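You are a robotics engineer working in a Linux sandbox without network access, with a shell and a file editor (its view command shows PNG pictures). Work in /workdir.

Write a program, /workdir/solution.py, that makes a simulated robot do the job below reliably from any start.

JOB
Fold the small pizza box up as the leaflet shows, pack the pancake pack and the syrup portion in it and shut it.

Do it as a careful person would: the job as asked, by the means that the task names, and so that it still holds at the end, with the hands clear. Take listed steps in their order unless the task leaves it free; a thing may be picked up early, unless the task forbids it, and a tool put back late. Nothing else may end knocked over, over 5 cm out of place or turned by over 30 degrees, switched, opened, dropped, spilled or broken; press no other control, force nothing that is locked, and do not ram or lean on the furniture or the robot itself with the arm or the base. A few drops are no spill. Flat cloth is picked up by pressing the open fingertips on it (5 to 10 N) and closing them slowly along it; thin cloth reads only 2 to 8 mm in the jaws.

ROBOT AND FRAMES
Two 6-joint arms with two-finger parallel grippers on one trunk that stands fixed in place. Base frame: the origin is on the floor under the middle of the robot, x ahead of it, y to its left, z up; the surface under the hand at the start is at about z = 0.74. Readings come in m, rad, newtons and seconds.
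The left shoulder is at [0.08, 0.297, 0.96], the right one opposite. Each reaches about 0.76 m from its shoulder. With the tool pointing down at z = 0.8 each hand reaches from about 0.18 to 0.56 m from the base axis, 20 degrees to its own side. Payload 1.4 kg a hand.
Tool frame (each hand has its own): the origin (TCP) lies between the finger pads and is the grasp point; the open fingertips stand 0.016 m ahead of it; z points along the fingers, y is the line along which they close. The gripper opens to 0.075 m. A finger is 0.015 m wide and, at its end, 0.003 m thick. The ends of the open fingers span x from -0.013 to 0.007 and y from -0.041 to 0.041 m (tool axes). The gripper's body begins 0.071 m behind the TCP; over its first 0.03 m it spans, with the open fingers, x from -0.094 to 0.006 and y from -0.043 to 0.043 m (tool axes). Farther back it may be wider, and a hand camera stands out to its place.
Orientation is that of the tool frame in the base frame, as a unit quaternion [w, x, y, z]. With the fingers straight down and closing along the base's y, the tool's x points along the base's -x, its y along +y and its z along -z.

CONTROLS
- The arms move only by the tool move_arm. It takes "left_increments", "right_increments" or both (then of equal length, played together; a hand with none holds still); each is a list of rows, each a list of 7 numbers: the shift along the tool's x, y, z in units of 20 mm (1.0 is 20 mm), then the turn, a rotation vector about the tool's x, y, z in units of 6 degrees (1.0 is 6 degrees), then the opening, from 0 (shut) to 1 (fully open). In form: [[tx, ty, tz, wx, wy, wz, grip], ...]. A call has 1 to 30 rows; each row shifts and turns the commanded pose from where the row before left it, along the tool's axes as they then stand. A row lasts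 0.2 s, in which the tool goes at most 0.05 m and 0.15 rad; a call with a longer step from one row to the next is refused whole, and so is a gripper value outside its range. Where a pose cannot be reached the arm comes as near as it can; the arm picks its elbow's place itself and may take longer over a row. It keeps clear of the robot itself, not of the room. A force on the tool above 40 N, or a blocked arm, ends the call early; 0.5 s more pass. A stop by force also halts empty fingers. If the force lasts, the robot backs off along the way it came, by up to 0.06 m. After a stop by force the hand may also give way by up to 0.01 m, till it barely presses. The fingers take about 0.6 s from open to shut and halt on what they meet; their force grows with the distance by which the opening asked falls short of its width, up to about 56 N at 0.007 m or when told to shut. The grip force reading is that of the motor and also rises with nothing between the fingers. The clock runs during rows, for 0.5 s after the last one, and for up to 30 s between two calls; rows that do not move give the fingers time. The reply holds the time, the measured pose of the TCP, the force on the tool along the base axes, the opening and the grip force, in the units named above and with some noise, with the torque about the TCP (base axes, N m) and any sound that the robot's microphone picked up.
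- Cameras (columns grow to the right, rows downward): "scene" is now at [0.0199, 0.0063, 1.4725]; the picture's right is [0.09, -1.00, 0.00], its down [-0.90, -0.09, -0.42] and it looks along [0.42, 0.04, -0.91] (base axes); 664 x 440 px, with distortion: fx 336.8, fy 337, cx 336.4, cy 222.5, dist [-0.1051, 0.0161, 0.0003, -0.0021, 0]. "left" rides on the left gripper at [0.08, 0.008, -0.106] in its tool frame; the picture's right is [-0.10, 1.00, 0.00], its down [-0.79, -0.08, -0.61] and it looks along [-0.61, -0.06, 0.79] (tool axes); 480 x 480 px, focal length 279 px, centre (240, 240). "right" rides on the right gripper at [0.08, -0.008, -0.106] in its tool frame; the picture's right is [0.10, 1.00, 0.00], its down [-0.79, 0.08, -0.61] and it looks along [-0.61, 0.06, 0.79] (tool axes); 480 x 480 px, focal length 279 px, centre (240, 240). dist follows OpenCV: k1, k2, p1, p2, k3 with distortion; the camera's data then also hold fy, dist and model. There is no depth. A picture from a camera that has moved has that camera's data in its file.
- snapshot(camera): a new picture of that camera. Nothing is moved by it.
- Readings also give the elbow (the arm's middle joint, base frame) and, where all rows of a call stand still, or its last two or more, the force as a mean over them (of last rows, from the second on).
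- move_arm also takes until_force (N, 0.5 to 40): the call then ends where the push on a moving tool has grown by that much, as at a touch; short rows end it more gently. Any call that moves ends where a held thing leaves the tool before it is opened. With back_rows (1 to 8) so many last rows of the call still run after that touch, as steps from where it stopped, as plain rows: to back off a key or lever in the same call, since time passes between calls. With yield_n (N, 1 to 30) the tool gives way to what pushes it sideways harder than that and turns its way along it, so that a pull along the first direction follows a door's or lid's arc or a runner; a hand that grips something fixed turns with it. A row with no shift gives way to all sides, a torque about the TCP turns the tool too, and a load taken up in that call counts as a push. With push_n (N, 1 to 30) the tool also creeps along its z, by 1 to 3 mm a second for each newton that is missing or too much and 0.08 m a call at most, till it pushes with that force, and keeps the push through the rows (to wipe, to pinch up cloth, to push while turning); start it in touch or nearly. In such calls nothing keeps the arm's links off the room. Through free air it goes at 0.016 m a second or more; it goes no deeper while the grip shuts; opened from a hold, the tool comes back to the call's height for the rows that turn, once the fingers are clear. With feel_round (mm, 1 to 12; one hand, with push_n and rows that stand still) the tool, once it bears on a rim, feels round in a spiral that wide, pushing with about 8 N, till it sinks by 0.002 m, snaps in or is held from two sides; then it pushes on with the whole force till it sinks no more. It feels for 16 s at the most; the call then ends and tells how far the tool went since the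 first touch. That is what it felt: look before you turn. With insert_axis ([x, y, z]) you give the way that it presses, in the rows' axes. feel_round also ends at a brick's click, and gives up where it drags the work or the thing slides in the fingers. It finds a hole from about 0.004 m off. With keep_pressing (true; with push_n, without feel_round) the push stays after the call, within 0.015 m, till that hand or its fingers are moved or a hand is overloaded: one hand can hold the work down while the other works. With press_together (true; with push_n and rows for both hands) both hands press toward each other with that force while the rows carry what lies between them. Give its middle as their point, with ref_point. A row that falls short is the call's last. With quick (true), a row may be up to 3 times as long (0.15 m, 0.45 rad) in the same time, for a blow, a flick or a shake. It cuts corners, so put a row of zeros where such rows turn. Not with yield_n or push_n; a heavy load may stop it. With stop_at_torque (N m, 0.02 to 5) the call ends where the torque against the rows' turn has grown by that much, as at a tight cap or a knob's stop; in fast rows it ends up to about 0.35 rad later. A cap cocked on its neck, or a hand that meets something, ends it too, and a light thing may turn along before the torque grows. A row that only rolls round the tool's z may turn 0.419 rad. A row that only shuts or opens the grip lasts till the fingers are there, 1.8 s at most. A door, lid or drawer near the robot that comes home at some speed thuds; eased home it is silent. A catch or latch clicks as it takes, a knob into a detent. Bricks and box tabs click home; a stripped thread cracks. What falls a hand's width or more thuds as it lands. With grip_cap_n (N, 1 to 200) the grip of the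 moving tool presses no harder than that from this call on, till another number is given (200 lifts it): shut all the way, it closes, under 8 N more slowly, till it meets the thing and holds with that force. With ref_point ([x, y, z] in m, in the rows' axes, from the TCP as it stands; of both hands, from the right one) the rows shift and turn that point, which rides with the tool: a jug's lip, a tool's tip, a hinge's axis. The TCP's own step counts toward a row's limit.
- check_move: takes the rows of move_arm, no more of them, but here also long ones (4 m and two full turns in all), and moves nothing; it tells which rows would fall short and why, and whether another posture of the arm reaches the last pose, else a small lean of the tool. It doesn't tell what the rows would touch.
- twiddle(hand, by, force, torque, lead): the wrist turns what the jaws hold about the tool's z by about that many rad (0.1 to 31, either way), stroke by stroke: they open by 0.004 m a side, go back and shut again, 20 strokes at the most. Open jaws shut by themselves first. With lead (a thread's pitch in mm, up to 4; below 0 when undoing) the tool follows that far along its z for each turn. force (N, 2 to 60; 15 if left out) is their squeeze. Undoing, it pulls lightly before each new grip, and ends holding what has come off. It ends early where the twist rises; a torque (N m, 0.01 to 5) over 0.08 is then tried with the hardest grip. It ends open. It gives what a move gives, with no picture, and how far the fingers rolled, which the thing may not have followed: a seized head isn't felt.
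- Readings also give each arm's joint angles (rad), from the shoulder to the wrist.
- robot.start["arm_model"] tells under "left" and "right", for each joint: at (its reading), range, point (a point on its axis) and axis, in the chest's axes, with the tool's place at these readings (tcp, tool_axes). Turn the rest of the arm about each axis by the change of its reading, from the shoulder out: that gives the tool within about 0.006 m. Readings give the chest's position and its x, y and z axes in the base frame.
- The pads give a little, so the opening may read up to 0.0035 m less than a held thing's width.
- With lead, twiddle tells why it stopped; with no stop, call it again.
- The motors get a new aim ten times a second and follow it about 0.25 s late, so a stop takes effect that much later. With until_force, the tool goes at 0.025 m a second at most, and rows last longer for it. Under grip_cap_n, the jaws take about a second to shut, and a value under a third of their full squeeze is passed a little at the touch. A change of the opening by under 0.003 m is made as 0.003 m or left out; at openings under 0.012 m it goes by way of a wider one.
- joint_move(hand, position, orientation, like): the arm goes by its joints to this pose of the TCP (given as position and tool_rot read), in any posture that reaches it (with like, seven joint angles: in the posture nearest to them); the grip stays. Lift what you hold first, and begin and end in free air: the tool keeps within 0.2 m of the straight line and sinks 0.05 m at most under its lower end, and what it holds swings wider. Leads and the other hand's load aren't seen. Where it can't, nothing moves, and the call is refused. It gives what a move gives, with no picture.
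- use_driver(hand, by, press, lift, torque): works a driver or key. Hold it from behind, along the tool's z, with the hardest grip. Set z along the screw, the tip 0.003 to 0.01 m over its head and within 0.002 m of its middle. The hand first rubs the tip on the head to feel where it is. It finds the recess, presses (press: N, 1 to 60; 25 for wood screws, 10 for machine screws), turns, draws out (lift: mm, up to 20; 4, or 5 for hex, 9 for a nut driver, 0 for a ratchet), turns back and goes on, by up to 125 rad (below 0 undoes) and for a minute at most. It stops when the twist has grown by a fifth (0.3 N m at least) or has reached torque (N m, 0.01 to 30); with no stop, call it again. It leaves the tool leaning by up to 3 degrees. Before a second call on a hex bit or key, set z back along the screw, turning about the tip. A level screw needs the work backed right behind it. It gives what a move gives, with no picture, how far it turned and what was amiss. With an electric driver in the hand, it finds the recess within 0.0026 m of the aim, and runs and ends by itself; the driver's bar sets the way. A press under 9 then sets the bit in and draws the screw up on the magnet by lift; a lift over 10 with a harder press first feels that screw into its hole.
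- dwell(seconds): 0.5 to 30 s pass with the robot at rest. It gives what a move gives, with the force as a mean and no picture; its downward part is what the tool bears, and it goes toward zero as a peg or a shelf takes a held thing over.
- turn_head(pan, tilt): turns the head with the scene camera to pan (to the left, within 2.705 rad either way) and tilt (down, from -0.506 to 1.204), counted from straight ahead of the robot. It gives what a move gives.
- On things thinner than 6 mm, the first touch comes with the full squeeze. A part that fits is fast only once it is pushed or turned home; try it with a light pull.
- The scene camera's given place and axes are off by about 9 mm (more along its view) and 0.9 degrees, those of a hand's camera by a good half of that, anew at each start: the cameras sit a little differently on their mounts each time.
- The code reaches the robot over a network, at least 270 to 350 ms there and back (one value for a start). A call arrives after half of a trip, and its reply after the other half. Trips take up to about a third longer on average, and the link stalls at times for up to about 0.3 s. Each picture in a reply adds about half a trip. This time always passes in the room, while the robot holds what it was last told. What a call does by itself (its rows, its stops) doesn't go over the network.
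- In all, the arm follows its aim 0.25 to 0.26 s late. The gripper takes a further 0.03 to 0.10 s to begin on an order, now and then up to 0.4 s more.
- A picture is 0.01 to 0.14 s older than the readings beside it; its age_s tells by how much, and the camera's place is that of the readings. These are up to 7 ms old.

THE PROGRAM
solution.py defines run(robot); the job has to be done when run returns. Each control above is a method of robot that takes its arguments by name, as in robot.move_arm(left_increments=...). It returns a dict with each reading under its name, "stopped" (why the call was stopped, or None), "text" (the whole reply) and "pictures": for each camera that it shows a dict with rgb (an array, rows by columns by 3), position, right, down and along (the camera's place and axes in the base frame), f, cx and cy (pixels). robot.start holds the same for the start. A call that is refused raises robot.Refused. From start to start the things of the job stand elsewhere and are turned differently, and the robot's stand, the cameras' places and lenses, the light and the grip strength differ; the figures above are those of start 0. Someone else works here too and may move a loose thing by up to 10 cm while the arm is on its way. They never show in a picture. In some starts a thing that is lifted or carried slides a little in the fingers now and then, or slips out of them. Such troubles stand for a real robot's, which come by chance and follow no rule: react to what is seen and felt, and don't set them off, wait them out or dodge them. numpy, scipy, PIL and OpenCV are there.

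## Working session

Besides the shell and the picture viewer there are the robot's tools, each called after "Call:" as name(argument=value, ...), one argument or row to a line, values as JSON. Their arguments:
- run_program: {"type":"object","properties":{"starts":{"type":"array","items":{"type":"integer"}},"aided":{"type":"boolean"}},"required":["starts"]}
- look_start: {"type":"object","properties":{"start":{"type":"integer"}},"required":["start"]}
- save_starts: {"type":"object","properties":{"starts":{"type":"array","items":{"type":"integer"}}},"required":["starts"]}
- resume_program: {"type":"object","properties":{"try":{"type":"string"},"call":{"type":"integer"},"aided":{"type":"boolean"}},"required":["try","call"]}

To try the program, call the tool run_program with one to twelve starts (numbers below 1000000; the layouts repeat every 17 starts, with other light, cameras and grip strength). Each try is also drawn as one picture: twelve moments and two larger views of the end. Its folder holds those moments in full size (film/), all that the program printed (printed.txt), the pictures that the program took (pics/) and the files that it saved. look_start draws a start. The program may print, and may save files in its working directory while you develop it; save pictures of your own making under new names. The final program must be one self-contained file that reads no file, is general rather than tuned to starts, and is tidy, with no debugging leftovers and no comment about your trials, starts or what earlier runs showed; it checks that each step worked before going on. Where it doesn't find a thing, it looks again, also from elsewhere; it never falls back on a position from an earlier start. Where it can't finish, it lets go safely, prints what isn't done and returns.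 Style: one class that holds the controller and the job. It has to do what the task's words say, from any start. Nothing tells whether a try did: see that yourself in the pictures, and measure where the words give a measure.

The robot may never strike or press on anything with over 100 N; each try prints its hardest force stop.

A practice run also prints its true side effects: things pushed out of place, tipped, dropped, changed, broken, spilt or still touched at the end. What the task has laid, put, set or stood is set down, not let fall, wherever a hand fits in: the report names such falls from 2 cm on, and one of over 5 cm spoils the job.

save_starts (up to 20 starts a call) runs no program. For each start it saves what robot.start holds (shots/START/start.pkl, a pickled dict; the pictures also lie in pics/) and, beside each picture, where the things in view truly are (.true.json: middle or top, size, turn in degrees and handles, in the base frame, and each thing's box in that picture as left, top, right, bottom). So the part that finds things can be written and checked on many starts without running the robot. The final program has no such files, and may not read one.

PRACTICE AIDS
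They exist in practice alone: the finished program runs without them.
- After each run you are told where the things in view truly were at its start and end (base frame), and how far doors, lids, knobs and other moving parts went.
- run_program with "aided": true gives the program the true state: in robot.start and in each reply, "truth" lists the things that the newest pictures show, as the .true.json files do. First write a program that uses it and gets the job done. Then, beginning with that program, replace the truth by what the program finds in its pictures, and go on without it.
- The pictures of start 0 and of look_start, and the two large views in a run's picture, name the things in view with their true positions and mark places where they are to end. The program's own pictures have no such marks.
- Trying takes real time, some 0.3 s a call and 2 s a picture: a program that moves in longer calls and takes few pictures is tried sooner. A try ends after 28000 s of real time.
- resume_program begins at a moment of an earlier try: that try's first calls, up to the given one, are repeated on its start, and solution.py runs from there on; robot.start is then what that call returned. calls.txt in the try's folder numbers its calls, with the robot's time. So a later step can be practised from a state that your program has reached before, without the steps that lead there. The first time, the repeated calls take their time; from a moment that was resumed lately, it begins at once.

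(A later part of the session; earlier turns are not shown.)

```bash
cd /workdir; cat d2/g_job.py
```

```text
    # ---- The steps of the leaflet

    def holding(self, hand, y, press, away=15):
        """A hold on the card's middle line, the hand leaning toward its own end of the box."""
        lean, headings = (away, (160, 190, 130)) if hand == self.front else (-away, (215, 190, 240))
        return Way(hand, lambda *R: [pin(vec(0, y, 3), turn(X, lean) @ down(*R), press)], [(h, p) for p in (18, 8, 26) for h in headings])

    def ready(self, work, hold=None):
        """Makes room for some work, and sets the other hand's hold or parks that hand."""
        self.place((work, hold))
        self.park(work[0].hand if hold else self.other(work[0].hand))
        if hold:
            self.move(hold.hand, self.approach(hold, self.room_for(work)[1])[0], tag="hold")

    def take(self, hand, path, cap=200):
        """Ends a path with card between the jaws."""
        self.move(hand, path, cap, "take")
        if self.width(hand) < 0.8:
            raise Mishap("the card is not in the jaws")

    def slope(self, names):
        return max(0, sum(self.angle[name] for name in names))

    def prising(self, hand, names, out, length, spots):
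        return Way(hand, lambda crease, R0: prise(crease, out, length, R0, min(20, self.slope(names)), self.inset), spots)

    def prise_up(self, way, names, enough):
        """Bends a panel that lies flat till it stays high enough for a finger to get under its edge."""
        for k in range(5):
            plant, roll, leave = self.approach(way._replace(options=way.options[2 * k:] + way.options[:2 * k]))
            self.move(way.hand, plant, 16, "plant")
            caught = self.width(way.hand) > 35
            self.move(way.hand, roll + leave if caught else leave[2:], 16, "roll")
            self.see(**{names[0]: self.angle[names[0]] + 12 * caught})
            self.inset = INSET if caught else max(13, self.inset - 3)
            if self.slope(names) > enough:
                return
        raise Mishap("an edge won't rise")

    def either(self, job):
        """Makes ready for a job of one manoeuvre with whichever hand has more room for it, and gives that manoeuvre."""
        jobs = [job(hand) for hand in (self.back, self.front)]
        self.place(*jobs)
        work, _ = max(jobs, key=lambda job: min(20, self.room_for(*job)[0]))
        self.park(self.other(work[0].hand))
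        return work[0]

    def side_job(self, name, hand, stage):
        out = X if name == "RS" else -X

        def fold(crease, R0):
            take, radius = clamp(crease, out, 51, R0, np.clip(self.angle[name], 16, 66), 20)
            return take, swing(crease, out, radius, R0, 70, 138, 80), [step(width=36, rows=3), step(by=60 * Z)]

        end = 1 if hand == self.back else -1
        spots = [(81.5 * out + y * end * Y, down(-90 * end, lean)) for y in (0, 35, -35, 62, -62) for lean in (20, 28, 12)]
        return [self.prising(hand, [name], out, 51, spots) if stage == "lift" else Way(hand, fold, spots)], None

    def fold_side(self):
        room = lambda name: max(self.room_for(*self.side_job(name, hand, "fold"))[0] for hand in HANDS)
        name = max((name for name in ("RS", "LS") if self.angle[name] < 60), key=lambda name: (self.angle[name] > 15, min(12, room(name))))
        if self.angle[name] < 16:
            self.prise_up(self.either(lambda hand: self.side_job(name, hand, "lift")), [name], 16)
        way = self.either(lambda hand: self.side_job(name, hand, "fold"))
        take, fold, leave = self.approach(way)
        self.take(way.hand, take)
        self.move(way.hand, fold[:len(fold) // 2 + 2], tag="fold")
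        self.move(way.hand, fold[len(fold) // 2 + 2:] + leave)
        self.see(**{name: 76})

    def ear(self, name, tops=(135, 125, 105, 85), start=None):
        side, end = 1 if name[0] == "R" else -1, 1 if name[1] == "B" else -1

        def make(top, lean, flip):
            up, inward = hinge(side * X, min(84, self.angle[name[0] + "S"] + 3))
            foot = vec(81.5 * side, 83.2 * end, 1.5) + 24 * up
            return twist(foot, up, end * Y, inward, 38, 25, flip, lean, self.angle[name] if start is None else start, top, 60)

        return Way(self.back if end > 0 else self.front, make, product(tops, (0, 15, -15), (1, -1)))

    def ear_job(self, names):
        hold = self.holding(self.front, -170, 12) if names[0][1] == "B" else self.holding(self.back, 170, 12)
        return [self.ear(name, *more) for name in names for more in (([85], 0), ([130], 42))], hold

    def fold_ears(self, names):
        _, hold = job = self.ear_job(names)
        self.ready(*job)
        for name in names + names:
            if self.angle[name] < 64:
                way = self.ear(name) if self.angle[name] < 30 else self.ear(name, (135, 125))
                take, fold, leave = self.approach(way)
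                self.take(way.hand, take)
                self.move(way.hand, fold, tag="twist")
                self.move(way.hand, leave)
                self.see(**{name: 60})
        self.move(hold.hand, UNPIN)

    def front_ways(self):
        def make(crease, R0):
            take, reach = clamp(crease, -Y, 52, R0, np.clip(self.slope(("IW", "WT")), 17, 55), 30)
            rise = [step(on_front(wall, bend, reach - 3.4), turn(-X, wall + bend - 90) @ R0, M=-100 * X, F=hinge(-Y, wall)[1], rows=1)
                    for wall, bend in between((0, 60), (92, 25))] + [step(M=-100 * X, F=2 * Y, rows=3)]
            return take, rise, [step(on_front(60, 30, reach - 3.4), R0, rows=6), step(width=50, rows=3), step(by=45 * Z)]

        spots = [(vec(0, -141, 0), down(180, pitch)) for pitch in (15, 22, 8)]
        return Way(self.front, make, spots), self.prising(self.front, ("IW", "WT"), -Y, 52, spots), self.holding(self.back, 72, 18, 25)

    def raise_front(self):
        way, lift, hold = self.front_ways()
        if self.slope(("IW", "WT")) < 16:
            self.ready([lift, way])
            self.prise_up(lift, ("IW", "WT"), 16)
        self.ready([way], hold)
        take, rise, leave = self.approach(way)
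        self.take(way.hand, take)
        self.move(way.hand, rise, tag="rise")
        self.move(way.hand, leave)
        self.move(hold.hand, UNPIN)
        self.see(FW=44, IW=20)

    def rolling(self):
        def steady(lean):
            return [side_grip("LS", self.angle["LS"], 50, lean)[0] + [on_side("LS", 90, 50, lean, F=-3 * Z, rows=3), step(F=-9 * Z, rows=2)]]

        def make(tilt):
            bend = self.slope(("IW", "WT"))
            return roll_over(self.angle["FW"], bend, self.angle["RS"]) if bend < 65 else roll_again(self.angle["FW"], tilt)

        return [Way(self.front, make, product((42, 34)))], Way(self.back, steady, product((25, 18, 32)))

    def seating(self, y=-83):
        return Way(self.back, lambda heading, x: [pin(vec(x, y, 55), down(heading, 8, 27), 8), [step(F=-22 * Z)]], product((245, 232, 220), (-55, -40)))

    def seat_tabs(self):
        """The back hand presses on the pinched wall's top while the jaws drag the tabs over their slots, and ease to let them sink."""
        clicks, y = self.clicks, -83
        for _ in range(4):
            touch, press = self.approach(self.seating(y))
            self.move(self.back, touch, tag="seat")
            if self.tip(self.back)[2] > 45:
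                self.move(self.back, press + [step(F=-26 * Z)], tag="seat")
                for cap in (14, 25, 40):
                    if self.clicks == clicks:
                        self.move(self.front, [step(width=15, rows=3), step(width=0, rows=6)], cap, tag="nip")
                    if self.clicks == clicks:
                        self.move(self.front, [step(width=15, rows=4)], cap, tag="ease")
                y += 3
            else:
                y -= 4
            self.move(self.back, UNPIN)
            if self.clicks > clicks:
                return True
            self.move(self.front, [step(width=0, rows=5)], TRAY_GRIP)
        return False

    def lock_front(self):
        if self.angle["FW"] < 32:
            self.raise_front()
        if self.angle["FW"] < 32:
            raise Mishap("the front wall stays down")
        (way,), hold = job = self.rolling()
        self.ready(*job)
        self.angle.update(LS=90, LF=85)
        push, over, pinch = self.approach(way)
        self.move(way.hand, push, tag="push")
        self.move(way.hand, over[:-2], tag="over")
        self.move(way.hand, over[-2:], tag="over")
        self.take(way.hand, pinch)
        self.move(hold.hand, [step(rows=2), step(width=30, rows=3), step(by=60 * Z)])
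        self.tray = pinch[0]
        self.angle.update(LOCKED, WT=68, IW=112)
        self.see()
        self.place(([self.seating()], None))
        clicked = self.seat_tabs()
        self.free_tray()
        self.angle.update(LOCKED if clicked else FRONT_SHAPES[2])
        self.see(FW=self.angle["FW"])
        self.locked = self.angle["FW"] > 80
        if self.locked:
            self.angle.update(LOCKED)

    def grip_tray(self):
        """The front hand holds the tray from now on."""
        if not self.tray:
            path, = self.approach(Way(self.front, lambda pitch: [tray_grip(pitch)], product((15, 25, 5))))
            self.take(self.front, path, TRAY_GRIP)
            self.tray = dict(path[0], **path[1], width=0)

    def free_tray(self):
        if self.tray:
            self.tray = None
            self.move(self.front, [step(width=40, rows=3), step(by=60 * Z)])

    def back_ways(self):
        def make(crease, R0):
            take, reach = clamp(crease, Y, 42.3, R0, np.clip(self.angle["FL"], 19, 55), 32)
            return take, *lift_lid(R0, reach + 8)

        spots = [(vec(0, 300.7, 0), down(180, pitch)) for pitch in (20, 28, 12)]
        return Way(self.back, make, spots), self.prising(self.back, ["FL"], Y, 42.3, spots), Way(self.front, tuck, product((32, 26, 38)))

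    def lift_back(self):
        """One hand lifts the lid by its flap while the other keeps the back ears in and the tray down."""
        way, lift, ears = self.back_ways()
        if self.angle["FL"] < 18:
            self.ready([lift, way])
            self.prise_up(lift, ["FL"], 18)
        self.place(([way], ears))
        self.park(self.front)
        take, rise, _ = self.approach(way)
        self.take(way.hand, take)
        self.angle.update(FL=54)
        self.move(ears.hand, self.approach(ears, self.rows(way.hand, rise))[0], tag="tuck")
        reach = np.linalg.norm((self.tip(way.hand) - vec(0, 300.7, 1.5))[1:])
        rise, leave = lift_lid(turn(X, 32) @ take[0]["R"], np.clip(reach, 15, 40))
        self.move(way.hand, rise[:len(rise) * 2 // 3], tag="first")
        self.move(way.hand, rise[len(rise) * 2 // 3:], tag="first")
        self.move(way.hand, leave)
        self.move(ears.hand, UNTUCK)
        self.angle.update(RB=82, LB=82)
        self.see(BW=26, LID=5, FL=10)

    def shoving(self):
        return Way(self.back, lambda pitch: shove(pitch, self.angle["BW"], self.angle["LID"], 55 * (self.angle["RW"] < 30)), product((20, 28, 12)))

    def ridge_hold(self):
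        return Way(self.front, lambda pitch: [pin(vec(0, -84, 56), turn(X, 35) @ down(180, pitch), 14)], product((10, 20, 0)))

    def raise_back(self):
        """Pushes from behind till the back wall stands and the lid leans over the tray."""
        if self.slope(("BW", "LID")) < 16 and self.angle["RW"] < 30:
            self.lift_back()
        if self.slope(("BW", "LID")) < 12:
            raise Mishap("the lid stays down")
        way, hold = self.shoving(), self.ridge_hold()
        self.place(([way], hold))
        self.free_tray()
        self.move(hold.hand, self.approach(hold, self.room_for([way])[1])[0], tag="hold")
        push, bend, ease = self.approach(way)
        self.move(self.back, push, tag="shove")
        self.move(self.back, bend[:2], tag="bend") if bend else 0
        self.move(self.back, bend[2:], tag="bend") if bend else 0
        self.move(self.back, ease)
        self.move(hold.hand, UNPIN)
        self.see(BW=38, LID=18)

    def wing(self, name):
        def make(end, lean, flip):
            out, (p, up, inward) = X if name == "RW" else -X, on_lid(self.angle["BW"], self.angle["LID"], 118)
            return twist(p + 77.2 * out, up, out, inward, 26, 30, flip, lean, self.angle[name], end, 130)

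        return Way(self.back, make, product((138, 128), (30, 22) if name == "RW" else (20, 10, 30, 0), (1, -1)))

    def flap(self):
        return Way(self.back, lambda end, pitch: bend_flap(self.angle["BW"], self.angle["LID"], self.angle["FL"], pitch, end), product((115, 105), (35, 45, 25)))

    def fold_flap(self, name, way, rest):
        self.grip_tray()
        self.place(([way], None))
        take, fold, leave = self.approach(way)
        self.take(way.hand, take)
        self.move(way.hand, fold, tag="fold")
        self.move(way.hand, leave)
        self.see(**{name: rest})

    def fetching(self, name, hand):
        size, (goal, facings) = SIZES[name], BERTHS[name]

        def make(pitch, swing, facing):
            origin, axes = self.things[name]
            along = axes[:, 0] @ self.box[1]
            return fetch((origin - self.box[0]) @ self.box[1] + 6 * Z, np.degrees(np.arctan2(along[1], along[0])) + swing, goal + 9 * Z, facing, pitch, size[1])

        return Way(hand, make, product((0, 10, -10, 20, -20), range(0, 360, 180 if size[0] > size[1] else 45), facings))

    def putting(self, name):
        way = self.fetching(name, "left" if self.things[name][0][1] > 0 else "right")
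        return Way(way.hand, lambda *option: way.make(*option)[2:], [option for option in way.options if option[1] == 0], 0)

    def pack(self, name):
        self.place(([self.putting(other) for other in self.things] + list(self.closing_ways()), None))
        self.free_tray()
        self.wanted = name
        way = max((self.fetching(name, hand) for hand in HANDS), key=lambda way: self.choose(way)[0] + 5 * (way.hand == self.putting(name).hand))
        self.park(self.other(way.hand))
        take, lift, put, leave = self.approach(way)
        self.move(way.hand, take, SOFT_GRIP, "take")
        self.carry(name, way.hand, lift)
        self.travel(way.hand, put[0], cap=SOFT_GRIP)
        self.carry(name, way.hand, put)
        self.move(way.hand, leave, SOFT_GRIP, "leave")
        del self.things[name]
        self.packed[name] = BERTHS[name][0], turn(Z, BERTHS[name][1][0])
        views = self.see()
        self.note("inbox", [(round(sc, 2), I((p - self.box[0]) @ self.box[1])) for sc, (p, R) in (self.spot(name, view, self.box, 110, True) for view in views)])

    def carry(self, name, hand, path):
        if abs(self.width(hand) - SIZES[name][1]) > 12:
            raise Mishap(f"the {name} is not in the jaws")
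        self.move(hand, path, SOFT_GRIP, "carry")

    def closing_ways(self):
        return (Way(self.back, lambda lean: far_cradle(self.angle["BW"], self.angle["LID"], lean), product((5, 15, -5)), 1),
                Way(self.front, near_cradle, product((50, 40, 60)), 0),
                Way(self.front, lambda pitch: shut(max(50, self.angle["LID"]), pitch), product((15, 25, 5)), 0),
                Way(self.back, backstop, product((36, 30)), 0))

    def together(self, back, front, tag):
        self.move(self.back, back, tag=tag, **{self.front: front})

    def lower_lid(self):
        if self.slope(("BW", "LID")) < 24 or self.angle["BW"] < self.angle["LID"] - 12:
            self.raise_back()
        far, near, *_ = work = self.closing_ways()
        hold = self.ridge_hold()
        self.place((list(work), hold))
        self.free_tray()
        self.park(self.back)
        self.move(hold.hand, self.approach(hold, self.room_for([far])[1])[0], tag="hold")
        rise, *mine = self.approach(far)
        self.move(self.back, rise, tag="rise")
        self.angle.update(BW=90, LID=33, RB=90, LB=90)
        self.move(self.front, [step(F=-6 * Z), step(rows=2), step(by=vec(0, -25, 25), speed=10)])
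        reach, *others = self.approach(near)
        if self.angle["BW"] < 70:
            raise Mishap("the back wall won't stand")
        self.move(self.front, reach, tag="near")
        for back, front in zip(mine, others):
            self.together(back, front, "wings")
        self.see(BW=87, LID=60, RW=86, LW=86)

    def check_wings(self):
        if not self.wings_in():
            raise Mishap("a wing is outside")

    def wings_in(self):
        return self.angle["BW"] > 76 and self.angle["LID"] > 44 and min(self.angle["RW"], self.angle["LW"]) > 77

    def shut_lid(self):
        *_, way, stop = self.closing_ways()
        reach, *mine = self.approach(stop)
        self.check_wings()
        self.move(self.back, reach, tag="stop")
        reach, *others = self.approach(way)
        self.check_wings()
        self.move(self.front, reach, tag="lip")
        for back, front in zip(mine, others):
            self.together(back, front, "shut")
        self.see(LID=85, FL=90)

    def close(self):
        """Steers the wings and the flap in, and presses on the lid's edge till the fingertips meet the front wall beside it."""
        if not self.wings_in():
            self.lower_lid()
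        self.check_wings()
        if self.angle["LID"] < 79:
            self.shut_lid()
        if self.angle["LID"] < 79:
            raise Mishap("the flap is outside")
        self.park(self.back)
        way = Way(self.front, lambda pitch: [pin(vec(0, -78, 56), down(-90, pitch), 22)], product((0, -8, 8)))
        self.move(self.front, self.approach(way)[0], tag="press")
        self.move(self.front, UNPIN)
        self.park(self.front)
        self.see(LID=89)

    # ---- The whole job

    def let_go(self):
        """Opens the jaws and takes the hands away. One of them may have to wait for the other."""
        self.tray = self.wanted = None
        for hand in HANDS:
            if self.clearance(hand, [self.aim[hand]])[0] < 40:
                self.play({hand: sample(self.aim[hand], [step(rows=2), step(width=max(40, self.width(hand) + 8), rows=3), step(by=50 * Z, speed=15)], ROOM)})
        for hand in HANDS * 3:
            with contextlib.suppress(Mishap):
                self.park(hand)

    def take_stock(self):
        """Looks at all that may have moved, from more sides while the picture isn't clear."""
        for hand, way in [(None, None), *product(HANDS, VIEWPOINTS[:2])]:
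            with contextlib.suppress(Mishap):
                if not hand or self.visit(hand, [self.box[0] + self.box[1] @ vec(0, y, 40) for y in (30, -40, 100)], way):
                    self.see(0.62 if hand else 0.75, **{name: self.angle[name] for name in self.bent()})
                    return
        raise Unfinished("finding the box")

    def attempt(self, what, done, act, *arguments):
        """Does a step till it is seen to be done."""
        self.note("==", what, self.ncall)
        for _ in range(5):
            if done():
                return
            try:
                act(*arguments)
            except Mishap as mishap:
                print(f"{what}: {mishap}")
                self.note("MISHAP", mishap)
                self.let_go()
                self.take_stock()
        if not done():
            raise Unfinished(what)

    def prepare(self):
        self.park(*HANDS)
        views = [self.survey()]
        for name in SIZES:
            self.things[name] = self.spot(name, views[0], (vec(420, 0, TABLE), np.eye(3)), 700)[1]
        self.calibrate(views + self.tour("left") + self.tour("right"))
        self.see()

    def steps(self):
        past = lambda limit, *names: lambda: min(self.angle[name] for name in names) > limit
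        return [("folding the first side up", lambda: past(60, "RS")() or past(60, "LS")(), self.fold_side),
                ("folding the second side up", past(60, "RS", "LS"), self.fold_side),
                ("folding the front ears in", past(62, "RF", "LF"), self.fold_ears, ["RF", "LF"]),
                ("folding the back ears in", past(62, "RB", "LB"), self.fold_ears, ["RB", "LB"]),
                ("locking the front wall", lambda: self.locked, self.lock_front),
                ("raising the back wall", lambda: self.slope(("BW", "LID")) > 42 and self.angle["BW"] > 22, self.raise_back),
                ("folding the first wing", past(55, "RW"), lambda: self.fold_flap("RW", self.wing("RW"), 72)),
                ("folding the second wing", past(55, "LW"), lambda: self.fold_flap("LW", self.wing("LW"), 72)),
                ("folding the flap", past(45, "FL"), lambda: self.fold_flap("FL", self.flap(), 60)),
                *[("packing the " + name, lambda name=name: name not in self.things, self.pack, name) for name in SIZES],
                ("shutting the lid", lambda: self.wings_in() and self.angle["LID"] > 86, self.close)]
```

```bash
cd /workdir; cat d2/c_ways.py
```

```text
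# ---- Paths of the fingertips, in the box's frame. Most come in parts, between which the job checks how things stand.
def pin(p, R, press, width=0):
    """The fingertips come down on the card and hold it on the table."""
    return [step(p + 60 * Z, R, width=width), step(p + 12 * Z, speed=25), step(p, speed=5), step(F=-6 * Z), step(F=-press * Z)]


UNPIN = [step(F=-6 * Z), step(rows=2), step(by=15 * Z, speed=8), step(by=60 * Z)]


def prise(crease, out, length, R0, start, inset):
    """One finger pins the card inside the crease, the other nips the panel's edge and the hand rolls it up.

    On the way the inner finger slides into the crease, where the rising panel stops it.
    """
    axis, inner = np.cross(out, Z), -np.sign(R0[:, 1] @ out) * Y / 2
    spot, force = crease - inset * out + 3 * Z, -5 * out - 20 * Z
    flat, wide, span = turn(axis, -3.5) @ R0, min(OPEN, inset + length + 10), inset + length * np.cos(np.radians(start))
    plant = [step(spot + 45 * Z + 12 * out, flat, width=wide, at=inner * wide), step(spot + 10 * Z, at=inner * wide, speed=15),
             step(spot, at=inner * wide, speed=5), step(F=-6 * Z, at=inner * wide * 0.7), step(F=-20 * Z, at=inner * wide * 0.8),
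             step(spot, F=force, M=-250 * axis, at=inner * span, width=0, rows=6)]
    roll = []
    for tilt in np.r_[-3.5:6:1.6, 6:50 - start / 2:2.4]:
        slid, ease = np.clip((tilt - 8) / 22, 0, 1), np.clip((tilt - 25) / 25, 0, 1)
        roll.append(step(spot + slid * (inset - 2) * out, turn(axis, tilt) @ R0, F=force + ease * (2 * out + 4 * Z),
                         M=axis * min(300, 12 * tilt), at=inner * (span - slid * inset), rows=1))
    leave = [step(spot, F=-10 * Z, at=inner * wide, width=wide, rows=3), step(spot, flat, F=-5 * Z, at=inner * wide),
             step(), step(by=14 * Z, speed=10), step(by=31 * Z)]
    return plant, roll, leave


def clamp(crease, out, length, R0, start, tilt):
    """The outer finger goes down beside the raised edge; the jaws shut and rise till they hold the panel's faces."""
    axis, outer = np.cross(out, Z), np.sign(R0[:, 1] @ out) * Y / 2
    along = -hinge(out, 90 - tilt)[0]
    edge = lambda angle: crease + 1.5 * Z + length * hinge(out, angle)[0] - 1.5 * hinge(out, angle)[1]
    depth = min(22, (edge(start)[2] - 2) / -along[2])
    span = lambda angle: (3 + depth * np.cos(np.radians(angle + tilt))) / np.sin(np.radians(angle + tilt))
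    tip, clear = edge(start) + depth * along, (12 - depth * along @ out) * out
    wide = min(OPEN, span(start) + 14 + clear @ out)
    path = [step(tip + clear + 45 * Z, turn(axis, -tilt) @ R0, width=wide, at=outer * wide),
            step(tip + clear + 8 * Z, at=outer * wide, speed=15), step(tip + clear, at=outer * wide, speed=5),
            step(tip, at=outer * wide, speed=8), step(tip, at=outer * span(start), width=span(start), rows=4)]
    for angle in np.linspace(start, 90 - tilt, 12)[1:]:
        path.append(step(edge(angle) + depth * along, at=outer * span(angle), width=span(angle) * (span(angle) > 12),
                         F=-3 * Z, M=axis * min(150, 7 * (angle - start)), rows=1))
    return path + [step(F=-3 * Z, M=axis * 150, width=0, rows=4)], length - depth


def between(start, end):
    """Angles from just after start to end, some 6 degrees apart."""
    return np.linspace(start, end, 2 + int(np.abs(np.subtract(end, start)).max() / 6))[1:]


def swing(crease, out, radius, R0, start, end, rest):
    """Turns a panel that is held by its faces about its crease, and eases it back to where it will stay."""
    axis = np.cross(out, Z)
    held = lambda angle, strain, rows=1: step(crease + 1.5 * Z + radius * hinge(out, angle)[0], turn(axis, angle - 90) @ R0,
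                                              F=-(3 + 5 * strain) * Z, M=axis * 500 * strain, rows=rows)
    return ([held(a, a / end) for a in between(start, end)] + [held(end, 1, 2)]
            + [held(a, (a - rest) / (end - rest)) for a in between(end, rest)])


def twist(foot, up, along, inward, radius, depth, flip, lean, start, end, moment):
    """Takes a flap from the end of its crease and twists it. The flap points `along` at 0 and `inward` at 90."""
    axis = np.cross(along, inward)
    fingers = -up * np.cos(np.radians(lean)) - along * np.sin(np.radians(lean))
    R0 = np.c_[np.cross(flip * inward, fingers), flip * inward, fingers]
    held = lambda a, **more: step(foot + turn(axis, a) @ along * radius, turn(axis, a) @ R0, **more)
    first = held(start)
    take = [step(first["p"] - first["R"][:, 2] * (depth + 18), first["R"], width=36), dict(first, speed=15), step(width=0, rows=4)]
    fold = [held(a, M=axis * moment * min(1, (a - start) / 30), rows=1) for a in between(start, end)] + [step(M=axis * moment, rows=3)]
    leave = [held(a, rows=1) for a in between(end, max(start, 0.6 * end))]
    return take, fold + leave, [step(width=26, rows=3), step(by=-leave[-1]["R"][:, 2] * (depth + 18), speed=20)]


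def on_front(wall, bend, reach, off=0):
    """The point `reach` along the inner wall and `off` its outer face, for the front wall's angle and the bend at its top."""
    along, inward = hinge(-Y, wall + bend)
    top = vec(0, -86.5, 1.5) + 51 * hinge(-Y, wall)[0] + 6.9 * hinge(-Y, wall + np.interp(bend, (0, 64, 140, 180), (0, 16, 16, 55)))[0]
    return top + reach * along - off * inward


def on_side(name, angle, y, lean, radius=31, **more):
    """The fingertips astride a side wall, leaning toward the front."""
    out = X if name == "RS" else -X
    R = turn(np.cross(out, Z), angle - 90) @ down(-90 * np.sign(lean), abs(lean))
    return step(81.5 * out + vec(0, y, 1.5) + radius * hinge(out, angle)[0], R, **more)


def side_grip(name, angle, y, lean):
    """Takes a side wall by its faces, and lets go of it."""
    if angle > 55:
        take = [on_side(name, angle, y, lean, 85, width=36), on_side(name, angle, y, lean, speed=15), step(width=0, rows=5)]
        return take, [step(rows=2), step(width=36, rows=3), step(by=60 * Z)]
    out = X if name == "RS" else -X
    return clamp(81.5 * out + y * Y, out, 51, down(-90 * np.sign(lean), abs(lean)), max(17, angle), 20)[0], [step(rows=2), step(width=60, rows=3), step(by=60 * Z)]


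def roll_over(wall0, bend0, side0, x=39.0, near=33):
    """One finger rolls the inner wall over the ears. The other first holds a side upright, then backs the front wall."""
    inner = -Y / 2

    def touch(wall, bend, radius, off, width, tilt, lean, spin=0, push=0, press=0, **more):
        R = turn(X, lean) @ turn(Y, tilt) @ down(-90 - spin)
        inward = hinge(-Y, wall + bend)[1]
        corner = 7 * R[:, 0] * np.clip(5 * R[:, 0] @ inward, -1, 1)
        clear = off + 1.5 + max(0, 6 * (R @ inner) @ inward)
        return step(x * X + on_front(wall, bend, radius, clear) - corner, R, at=inner * width, width=width, F=push * inward - press * X, **more)

    def braced(bend, radius, lean, push, rows):
        drop = touch(89, bend, radius, 0, OPEN, 20, lean)["p"][2] - 36
        return touch(89, bend, radius, 0, np.hypot(drop, 44), np.degrees(np.arctan2(drop, 44)), lean, push=push, press=3, rows=rows)

    first = touch(wall0, bend0, near, 18, OPEN, 32, 20)
    push = [dict(first, p=first["p"] + vec(0, -15, 45)), dict(first, speed=15)]
    push += [touch(wall0 + (89 - wall0) * u, bend0 + 12 * u, near, 0, OPEN, 32, 20, push=3 * u, rows=1) for u in np.linspace(0, 1, 8)]
    push = [dict(s, p=s["p"] + X * np.clip(46 / np.tan(np.radians(side0)) - 16, 0, 18)) for s in push]
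    over = [braced(bend0 + 16, near, 20, 4, 7)]
    over += [braced(bend, near + 3 * u, 20 - 20 * u, 5 + 4 * u, 3) for bend, u in zip(np.linspace(bend0 + 30, 140, 6), np.linspace(0, 1, 6))]
    over += [touch(89, 140, 34, 0, 70, 10, 0, push=6, rows=4), touch(89, 140, 34, 0, 70, 28, 0, 88, push=6, rows=14)]
    R = over[-1]["R"]
    over += [step(vec(x, -84, 30), R, width=40, rows=7)]
    return push, over, [step(vec(x, -82, 12), R, width=0, F=-2 * Z, rows=5), step(F=-3 * Z, rows=5)]


def roll_again(wall0, tilt, x=39.0):
    """For an inner wall that is bent already: one finger pushes the front wall upright, the other one folds the inner wall down."""
    def astride(wall, height, width, tilt, lean, off=0, push=0, **more):
        along, inward = hinge(-Y, wall)
        return step(vec(x, -86.5, 1.5) + height * along - (1.5 + off) * inward, turn(X, tilt) @ turn(Y, lean) @ down(-178),
                    at=Y * width / 2, width=width, F=push * Y, **more)

    first = astride(wall0, 42, OPEN, tilt, 10, 14)
    push = [dict(first, p=first["p"] + vec(0, -25, 45)), dict(first, speed=15)]
    push += [astride(wall, 40, OPEN, tilt, 10, push=wall / 25, rows=2) for wall in between(wall0, 90)]
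    over = [astride(90, 38, 46, tilt, 10, push=4, rows=6), astride(90, 32, 40, 0, 20, push=2, rows=10), astride(90, 24, 28, 0, 28, rows=6)]
    return push, over, [step(vec(x, -82, 12), over[-1]["R"], width=0, F=-2 * Z, rows=5), step(F=-3 * Z, rows=5)]


def tray_grip(pitch):
    """Takes the finished front wall between the jaws."""
    return [step(vec(0, -83, 80), down(180, pitch), width=40), step(vec(0, -83, 30), speed=15), step(width=0, rows=6)]


def tuck(pitch):
    """The open fingers push both back ears in and then hold the tray's floor down."""
    return [[step(vec(0, 130, 85), down(90, pitch), width=68), step(vec(0, 130, 18), speed=15), step(vec(0, 75, 14), F=-2 * Y, speed=10),
             step(vec(0, 73, 3), F=-1 * Y, speed=5), step(F=-14 * Z)]]


UNTUCK = [step(rows=3), step(vec(0, 80, 25), speed=8), step(vec(0, 76, 70), speed=10), step(vec(0, 40, 110))]


def on_lid(wall, lid, s):
    """The point s along the lid, the way along it, and its inner face's normal."""
    up, inward = hinge(Y, wall + lid)
    return vec(0, 86.5, 1.5) + 51.1 * hinge(Y, wall)[0] + s * up, up, inward


def lift_lid(R0, reach):
    """Lifts the lid by the flap in the jaws. A pull keeps it straight, so that it is the back wall's crease that gives."""
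    def held(wall, lid, flap, pull):
        p, up, inward = on_lid(wall, lid, 163.1)
        return step(p + reach * hinge(Y, wall + lid + flap)[0], turn(X, wall + lid + flap - 90) @ R0, F=pull * up + inward, rows=1)

    stops = (0, 0, 58, 0), (12, 3, 35, 4), (35, 4, 10, 5), (72, 4, -5, 5), (72, 4, -5, 5), (40, 4, 10, 1), (32, 4, 12, 0)
    return ([held(*stop) for start, end in zip(stops, stops[1:]) for stop in between(start, end)],
            [step(width=40, rows=3), step(by=45 * hinge(Y, 50)[0])])


def bend_flap(wall, lid, start, pitch, end):
    """Takes the flap by its tip and folds it, lowering the lid as the hand tilts."""
    def held(wall, angle, back=0, **more):
        slope = wall + lid + angle
        return step(on_lid(wall, lid, 163.1)[0] + (22 + back) * hinge(Y, slope)[0], turn(X, slope - 90) @ down(180, pitch), **more)

    take = [held(wall, start, 45, width=44), held(wall, start, speed=15), step(width=0, rows=4)]
    fold = [held(wall, angle, M=X * min(130, 5 * (angle - start)), rows=1) for angle in between(start, end)] + [step(M=130 * X, rows=3)]
    fold += [held(*pair, rows=1) for pair in between((wall, end), (wall - 5, 0.6 * end))]
    return take, fold, [step(width=30, rows=3), held(wall - 5, 0.6 * end, 45, speed=20)]


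def shove(pitch, wall, lid, end):
    """The shut fingers slide down the back of the lid, push the back wall upright, and bend the lid over the tray.

    They slide down as they bend it, too, so that their drag keeps the tray from tipping.
    """
    def touch(wall, lid, s, tilt, push=0, speed=15):
        p, _, inward = on_lid(wall, lid, s)
        return step(p - 3 * inward, turn(X, tilt - 90) @ down(180, pitch), width=0, F=push * inward, speed=speed)

    s, low = np.interp(wall + lid, (45, 75), (145, 30)), max(0, 52 - wall - lid)
    first = touch(wall, lid, s, np.clip(wall + lid - 25, 18, 32), speed=10)
    push = [dict(first, p=first["p"] + vec(0, 30, -15 * s / 145)), first, touch(wall + 0.7 * low, lid + 0.3 * low, 0.8 * s, 26, 1),
            touch(wall + low + 4, lid, 15, 30, 1), touch(wall + low + 10, 0, -10, 34, 2), touch(90, 0, -10, 44, 5, 8), touch(72, 0, 5, 40)]
    bend = [touch(68, 0, 85, 42), touch(90, 3, 72, 50, 2.5), touch(90, 25, 58, 58, 6, 8), touch(90, end, 48, end + 20, 5, 8)] * (end > 0)
    ease = [touch(*stop, speed=20) for stop in [(86, end / 2, 52, 50)] * (end > 0) + [(68, 0.4 * end, 90, 40), (50, 0.35 * end, 130, 30), (32, 0.3 * end, 145, 22)]]
    return push, bend, ease + [step(by=40 * Y)]


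def fetch(p, heading, goal, facing, pitch, grip):
    """Takes a thing at p by its width and sets it down at the goal."""
    take = [step(p + 70 * Z, down(heading, pitch), width=OPEN), step(p + 25 * Z, speed=20), step(p, speed=8), step(width=0, rows=10)]
    put = [step(goal + 85 * Z, down(facing, pitch), width=0, rows=1), step(goal + 15 * Z, speed=15), step(goal, F=-2 * Z, speed=5), step(F=-3 * Z, rows=2)]
    return take, [step(p + 25 * Z, speed=10), step(p + 85 * Z, speed=25)], put, [step(width=grip + 10, rows=4), step(by=25 * Z, speed=10), step(by=70 * Z)]


def cradle(side, wall, lid, s, lean, roll, rolled=1, gap=0, push=1, squeeze=0, **more):
    """One finger bears on the back of the lid at s while the other one pushes a wing in."""
    p, up, inward = on_lid(wall, lid, s)
    width, tilt = 33 / np.sin(np.radians(roll)), turn(up, -side * roll * rolled)
    p = p - 4 * inward + side * X * (69 + 3 * side - width * np.cos(np.radians(roll)))
    fingers = tilt @ inward * np.cos(np.radians(lean)) - up * np.sin(np.radians(lean))
    width = min(OPEN, width + gap)
    return step(p, np.c_[np.cross(tilt @ X, fingers), tilt @ X, fingers], width=width, at=-side * Y * width / 2,
                F=push * inward - squeeze * side * X, **more)


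def steer_wing(side, lean, roll):
    """Keeps a wing pushed in while the lid comes down between the sides, and lets go of it."""
    at = lambda lid, **more: cradle(side, 90, lid, 128, lean + 34 - lid, roll, **more)
    return ([at(34, squeeze=2, rows=5), at(34, squeeze=5, rows=3)], [at(lid, squeeze=5, rows=3) for lid in (42, 50, 60, 69)],
            [at(69, gap=30, push=0, rows=4), step(by=vec(20 * side, 20, 50))])


def far_cradle(wall, lid, lean):
    """Raises the lid from behind, with a finger ready beside the far wing."""
    stops = np.linspace((wall, lid, 148, np.clip(112 - wall - lid, 45, 88)), (90, max(lid, 24), 146, 22), 4)
    first = cradle(-1, *stops[0], 24, 0.5, 30, 0)
    rise = [dict(first, p=first["p"] + vec(0, 30, -22)), dict(first, speed=10)]
    rise += [cradle(-1, *stop, 24, 0.5, 30, speed=15) for stop in stops[1:]]
    return rise + [cradle(-1, 90, 34, 128, lean, 29, 0.4, 30, speed=8)], *steer_wing(-1, lean, 29)


def near_cradle(lean):
    first = cradle(1, 90, 34, 128, lean, 45, 0.7, 30, 0)
    return [dict(first, p=first["p"] - 30 * on_lid(90, 34, 0)[2]), dict(first, speed=10)], *steer_wing(1, lean, 45)


def lip(lid, pitch, gap=0, roll=27, push=0, squeeze=0, **more):
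    """One finger bears on the top of the lid while the other one pushes the flap in."""
    p, up, inward = on_lid(90, lid, 163.1)
    width = 60 + min(gap, 15)
    return step(p - 3 * inward + (gap - width + 5) * up, turn(X, roll + lid - 90) @ down(180, pitch), width=width, at=-Y * width / 2,
                F=push * inward + squeeze * Y, **more)


def shut(lid, pitch):
    """Steers the flap behind the front wall, then rolls that finger out while the other one takes the lid home."""
    first = lip(lid, pitch, 30)
    steer = [lip(lid + 3, pitch, push=2, squeeze=2, rows=6), lip(lid + 5, pitch, push=2, squeeze=5, rows=3)]
    steer += [lip(a, pitch, push=2, squeeze=5, rows=3) for a in np.linspace(lid + 5, 83, 4)[1:]]
    home = [lip(85, pitch, push=3, rows=3), lip(86, pitch, 15, 12, 3, rows=4), lip(88, pitch, 15, 0, 2, rows=4)]
    return [dict(first, p=first["p"] + 35 * Z), dict(first, speed=10)], steer, home, [step(rows=2), step(by=50 * Z, speed=10)]


def backstop(pitch):
    """The open fingertips stand behind the back wall and take the push on the flap."""
    at = lambda gap, **more: step(vec(0, 93 + gap, 28), down(-90, pitch), width=OPEN, **more)
    return ([at(25), at(2, speed=8)], [at(0, F=-2 * Y, rows=6), at(0, F=-5 * Y, rows=3)], [at(0, rows=3)],
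            [at(20, rows=4), step(by=vec(0, 20, 60))])
```

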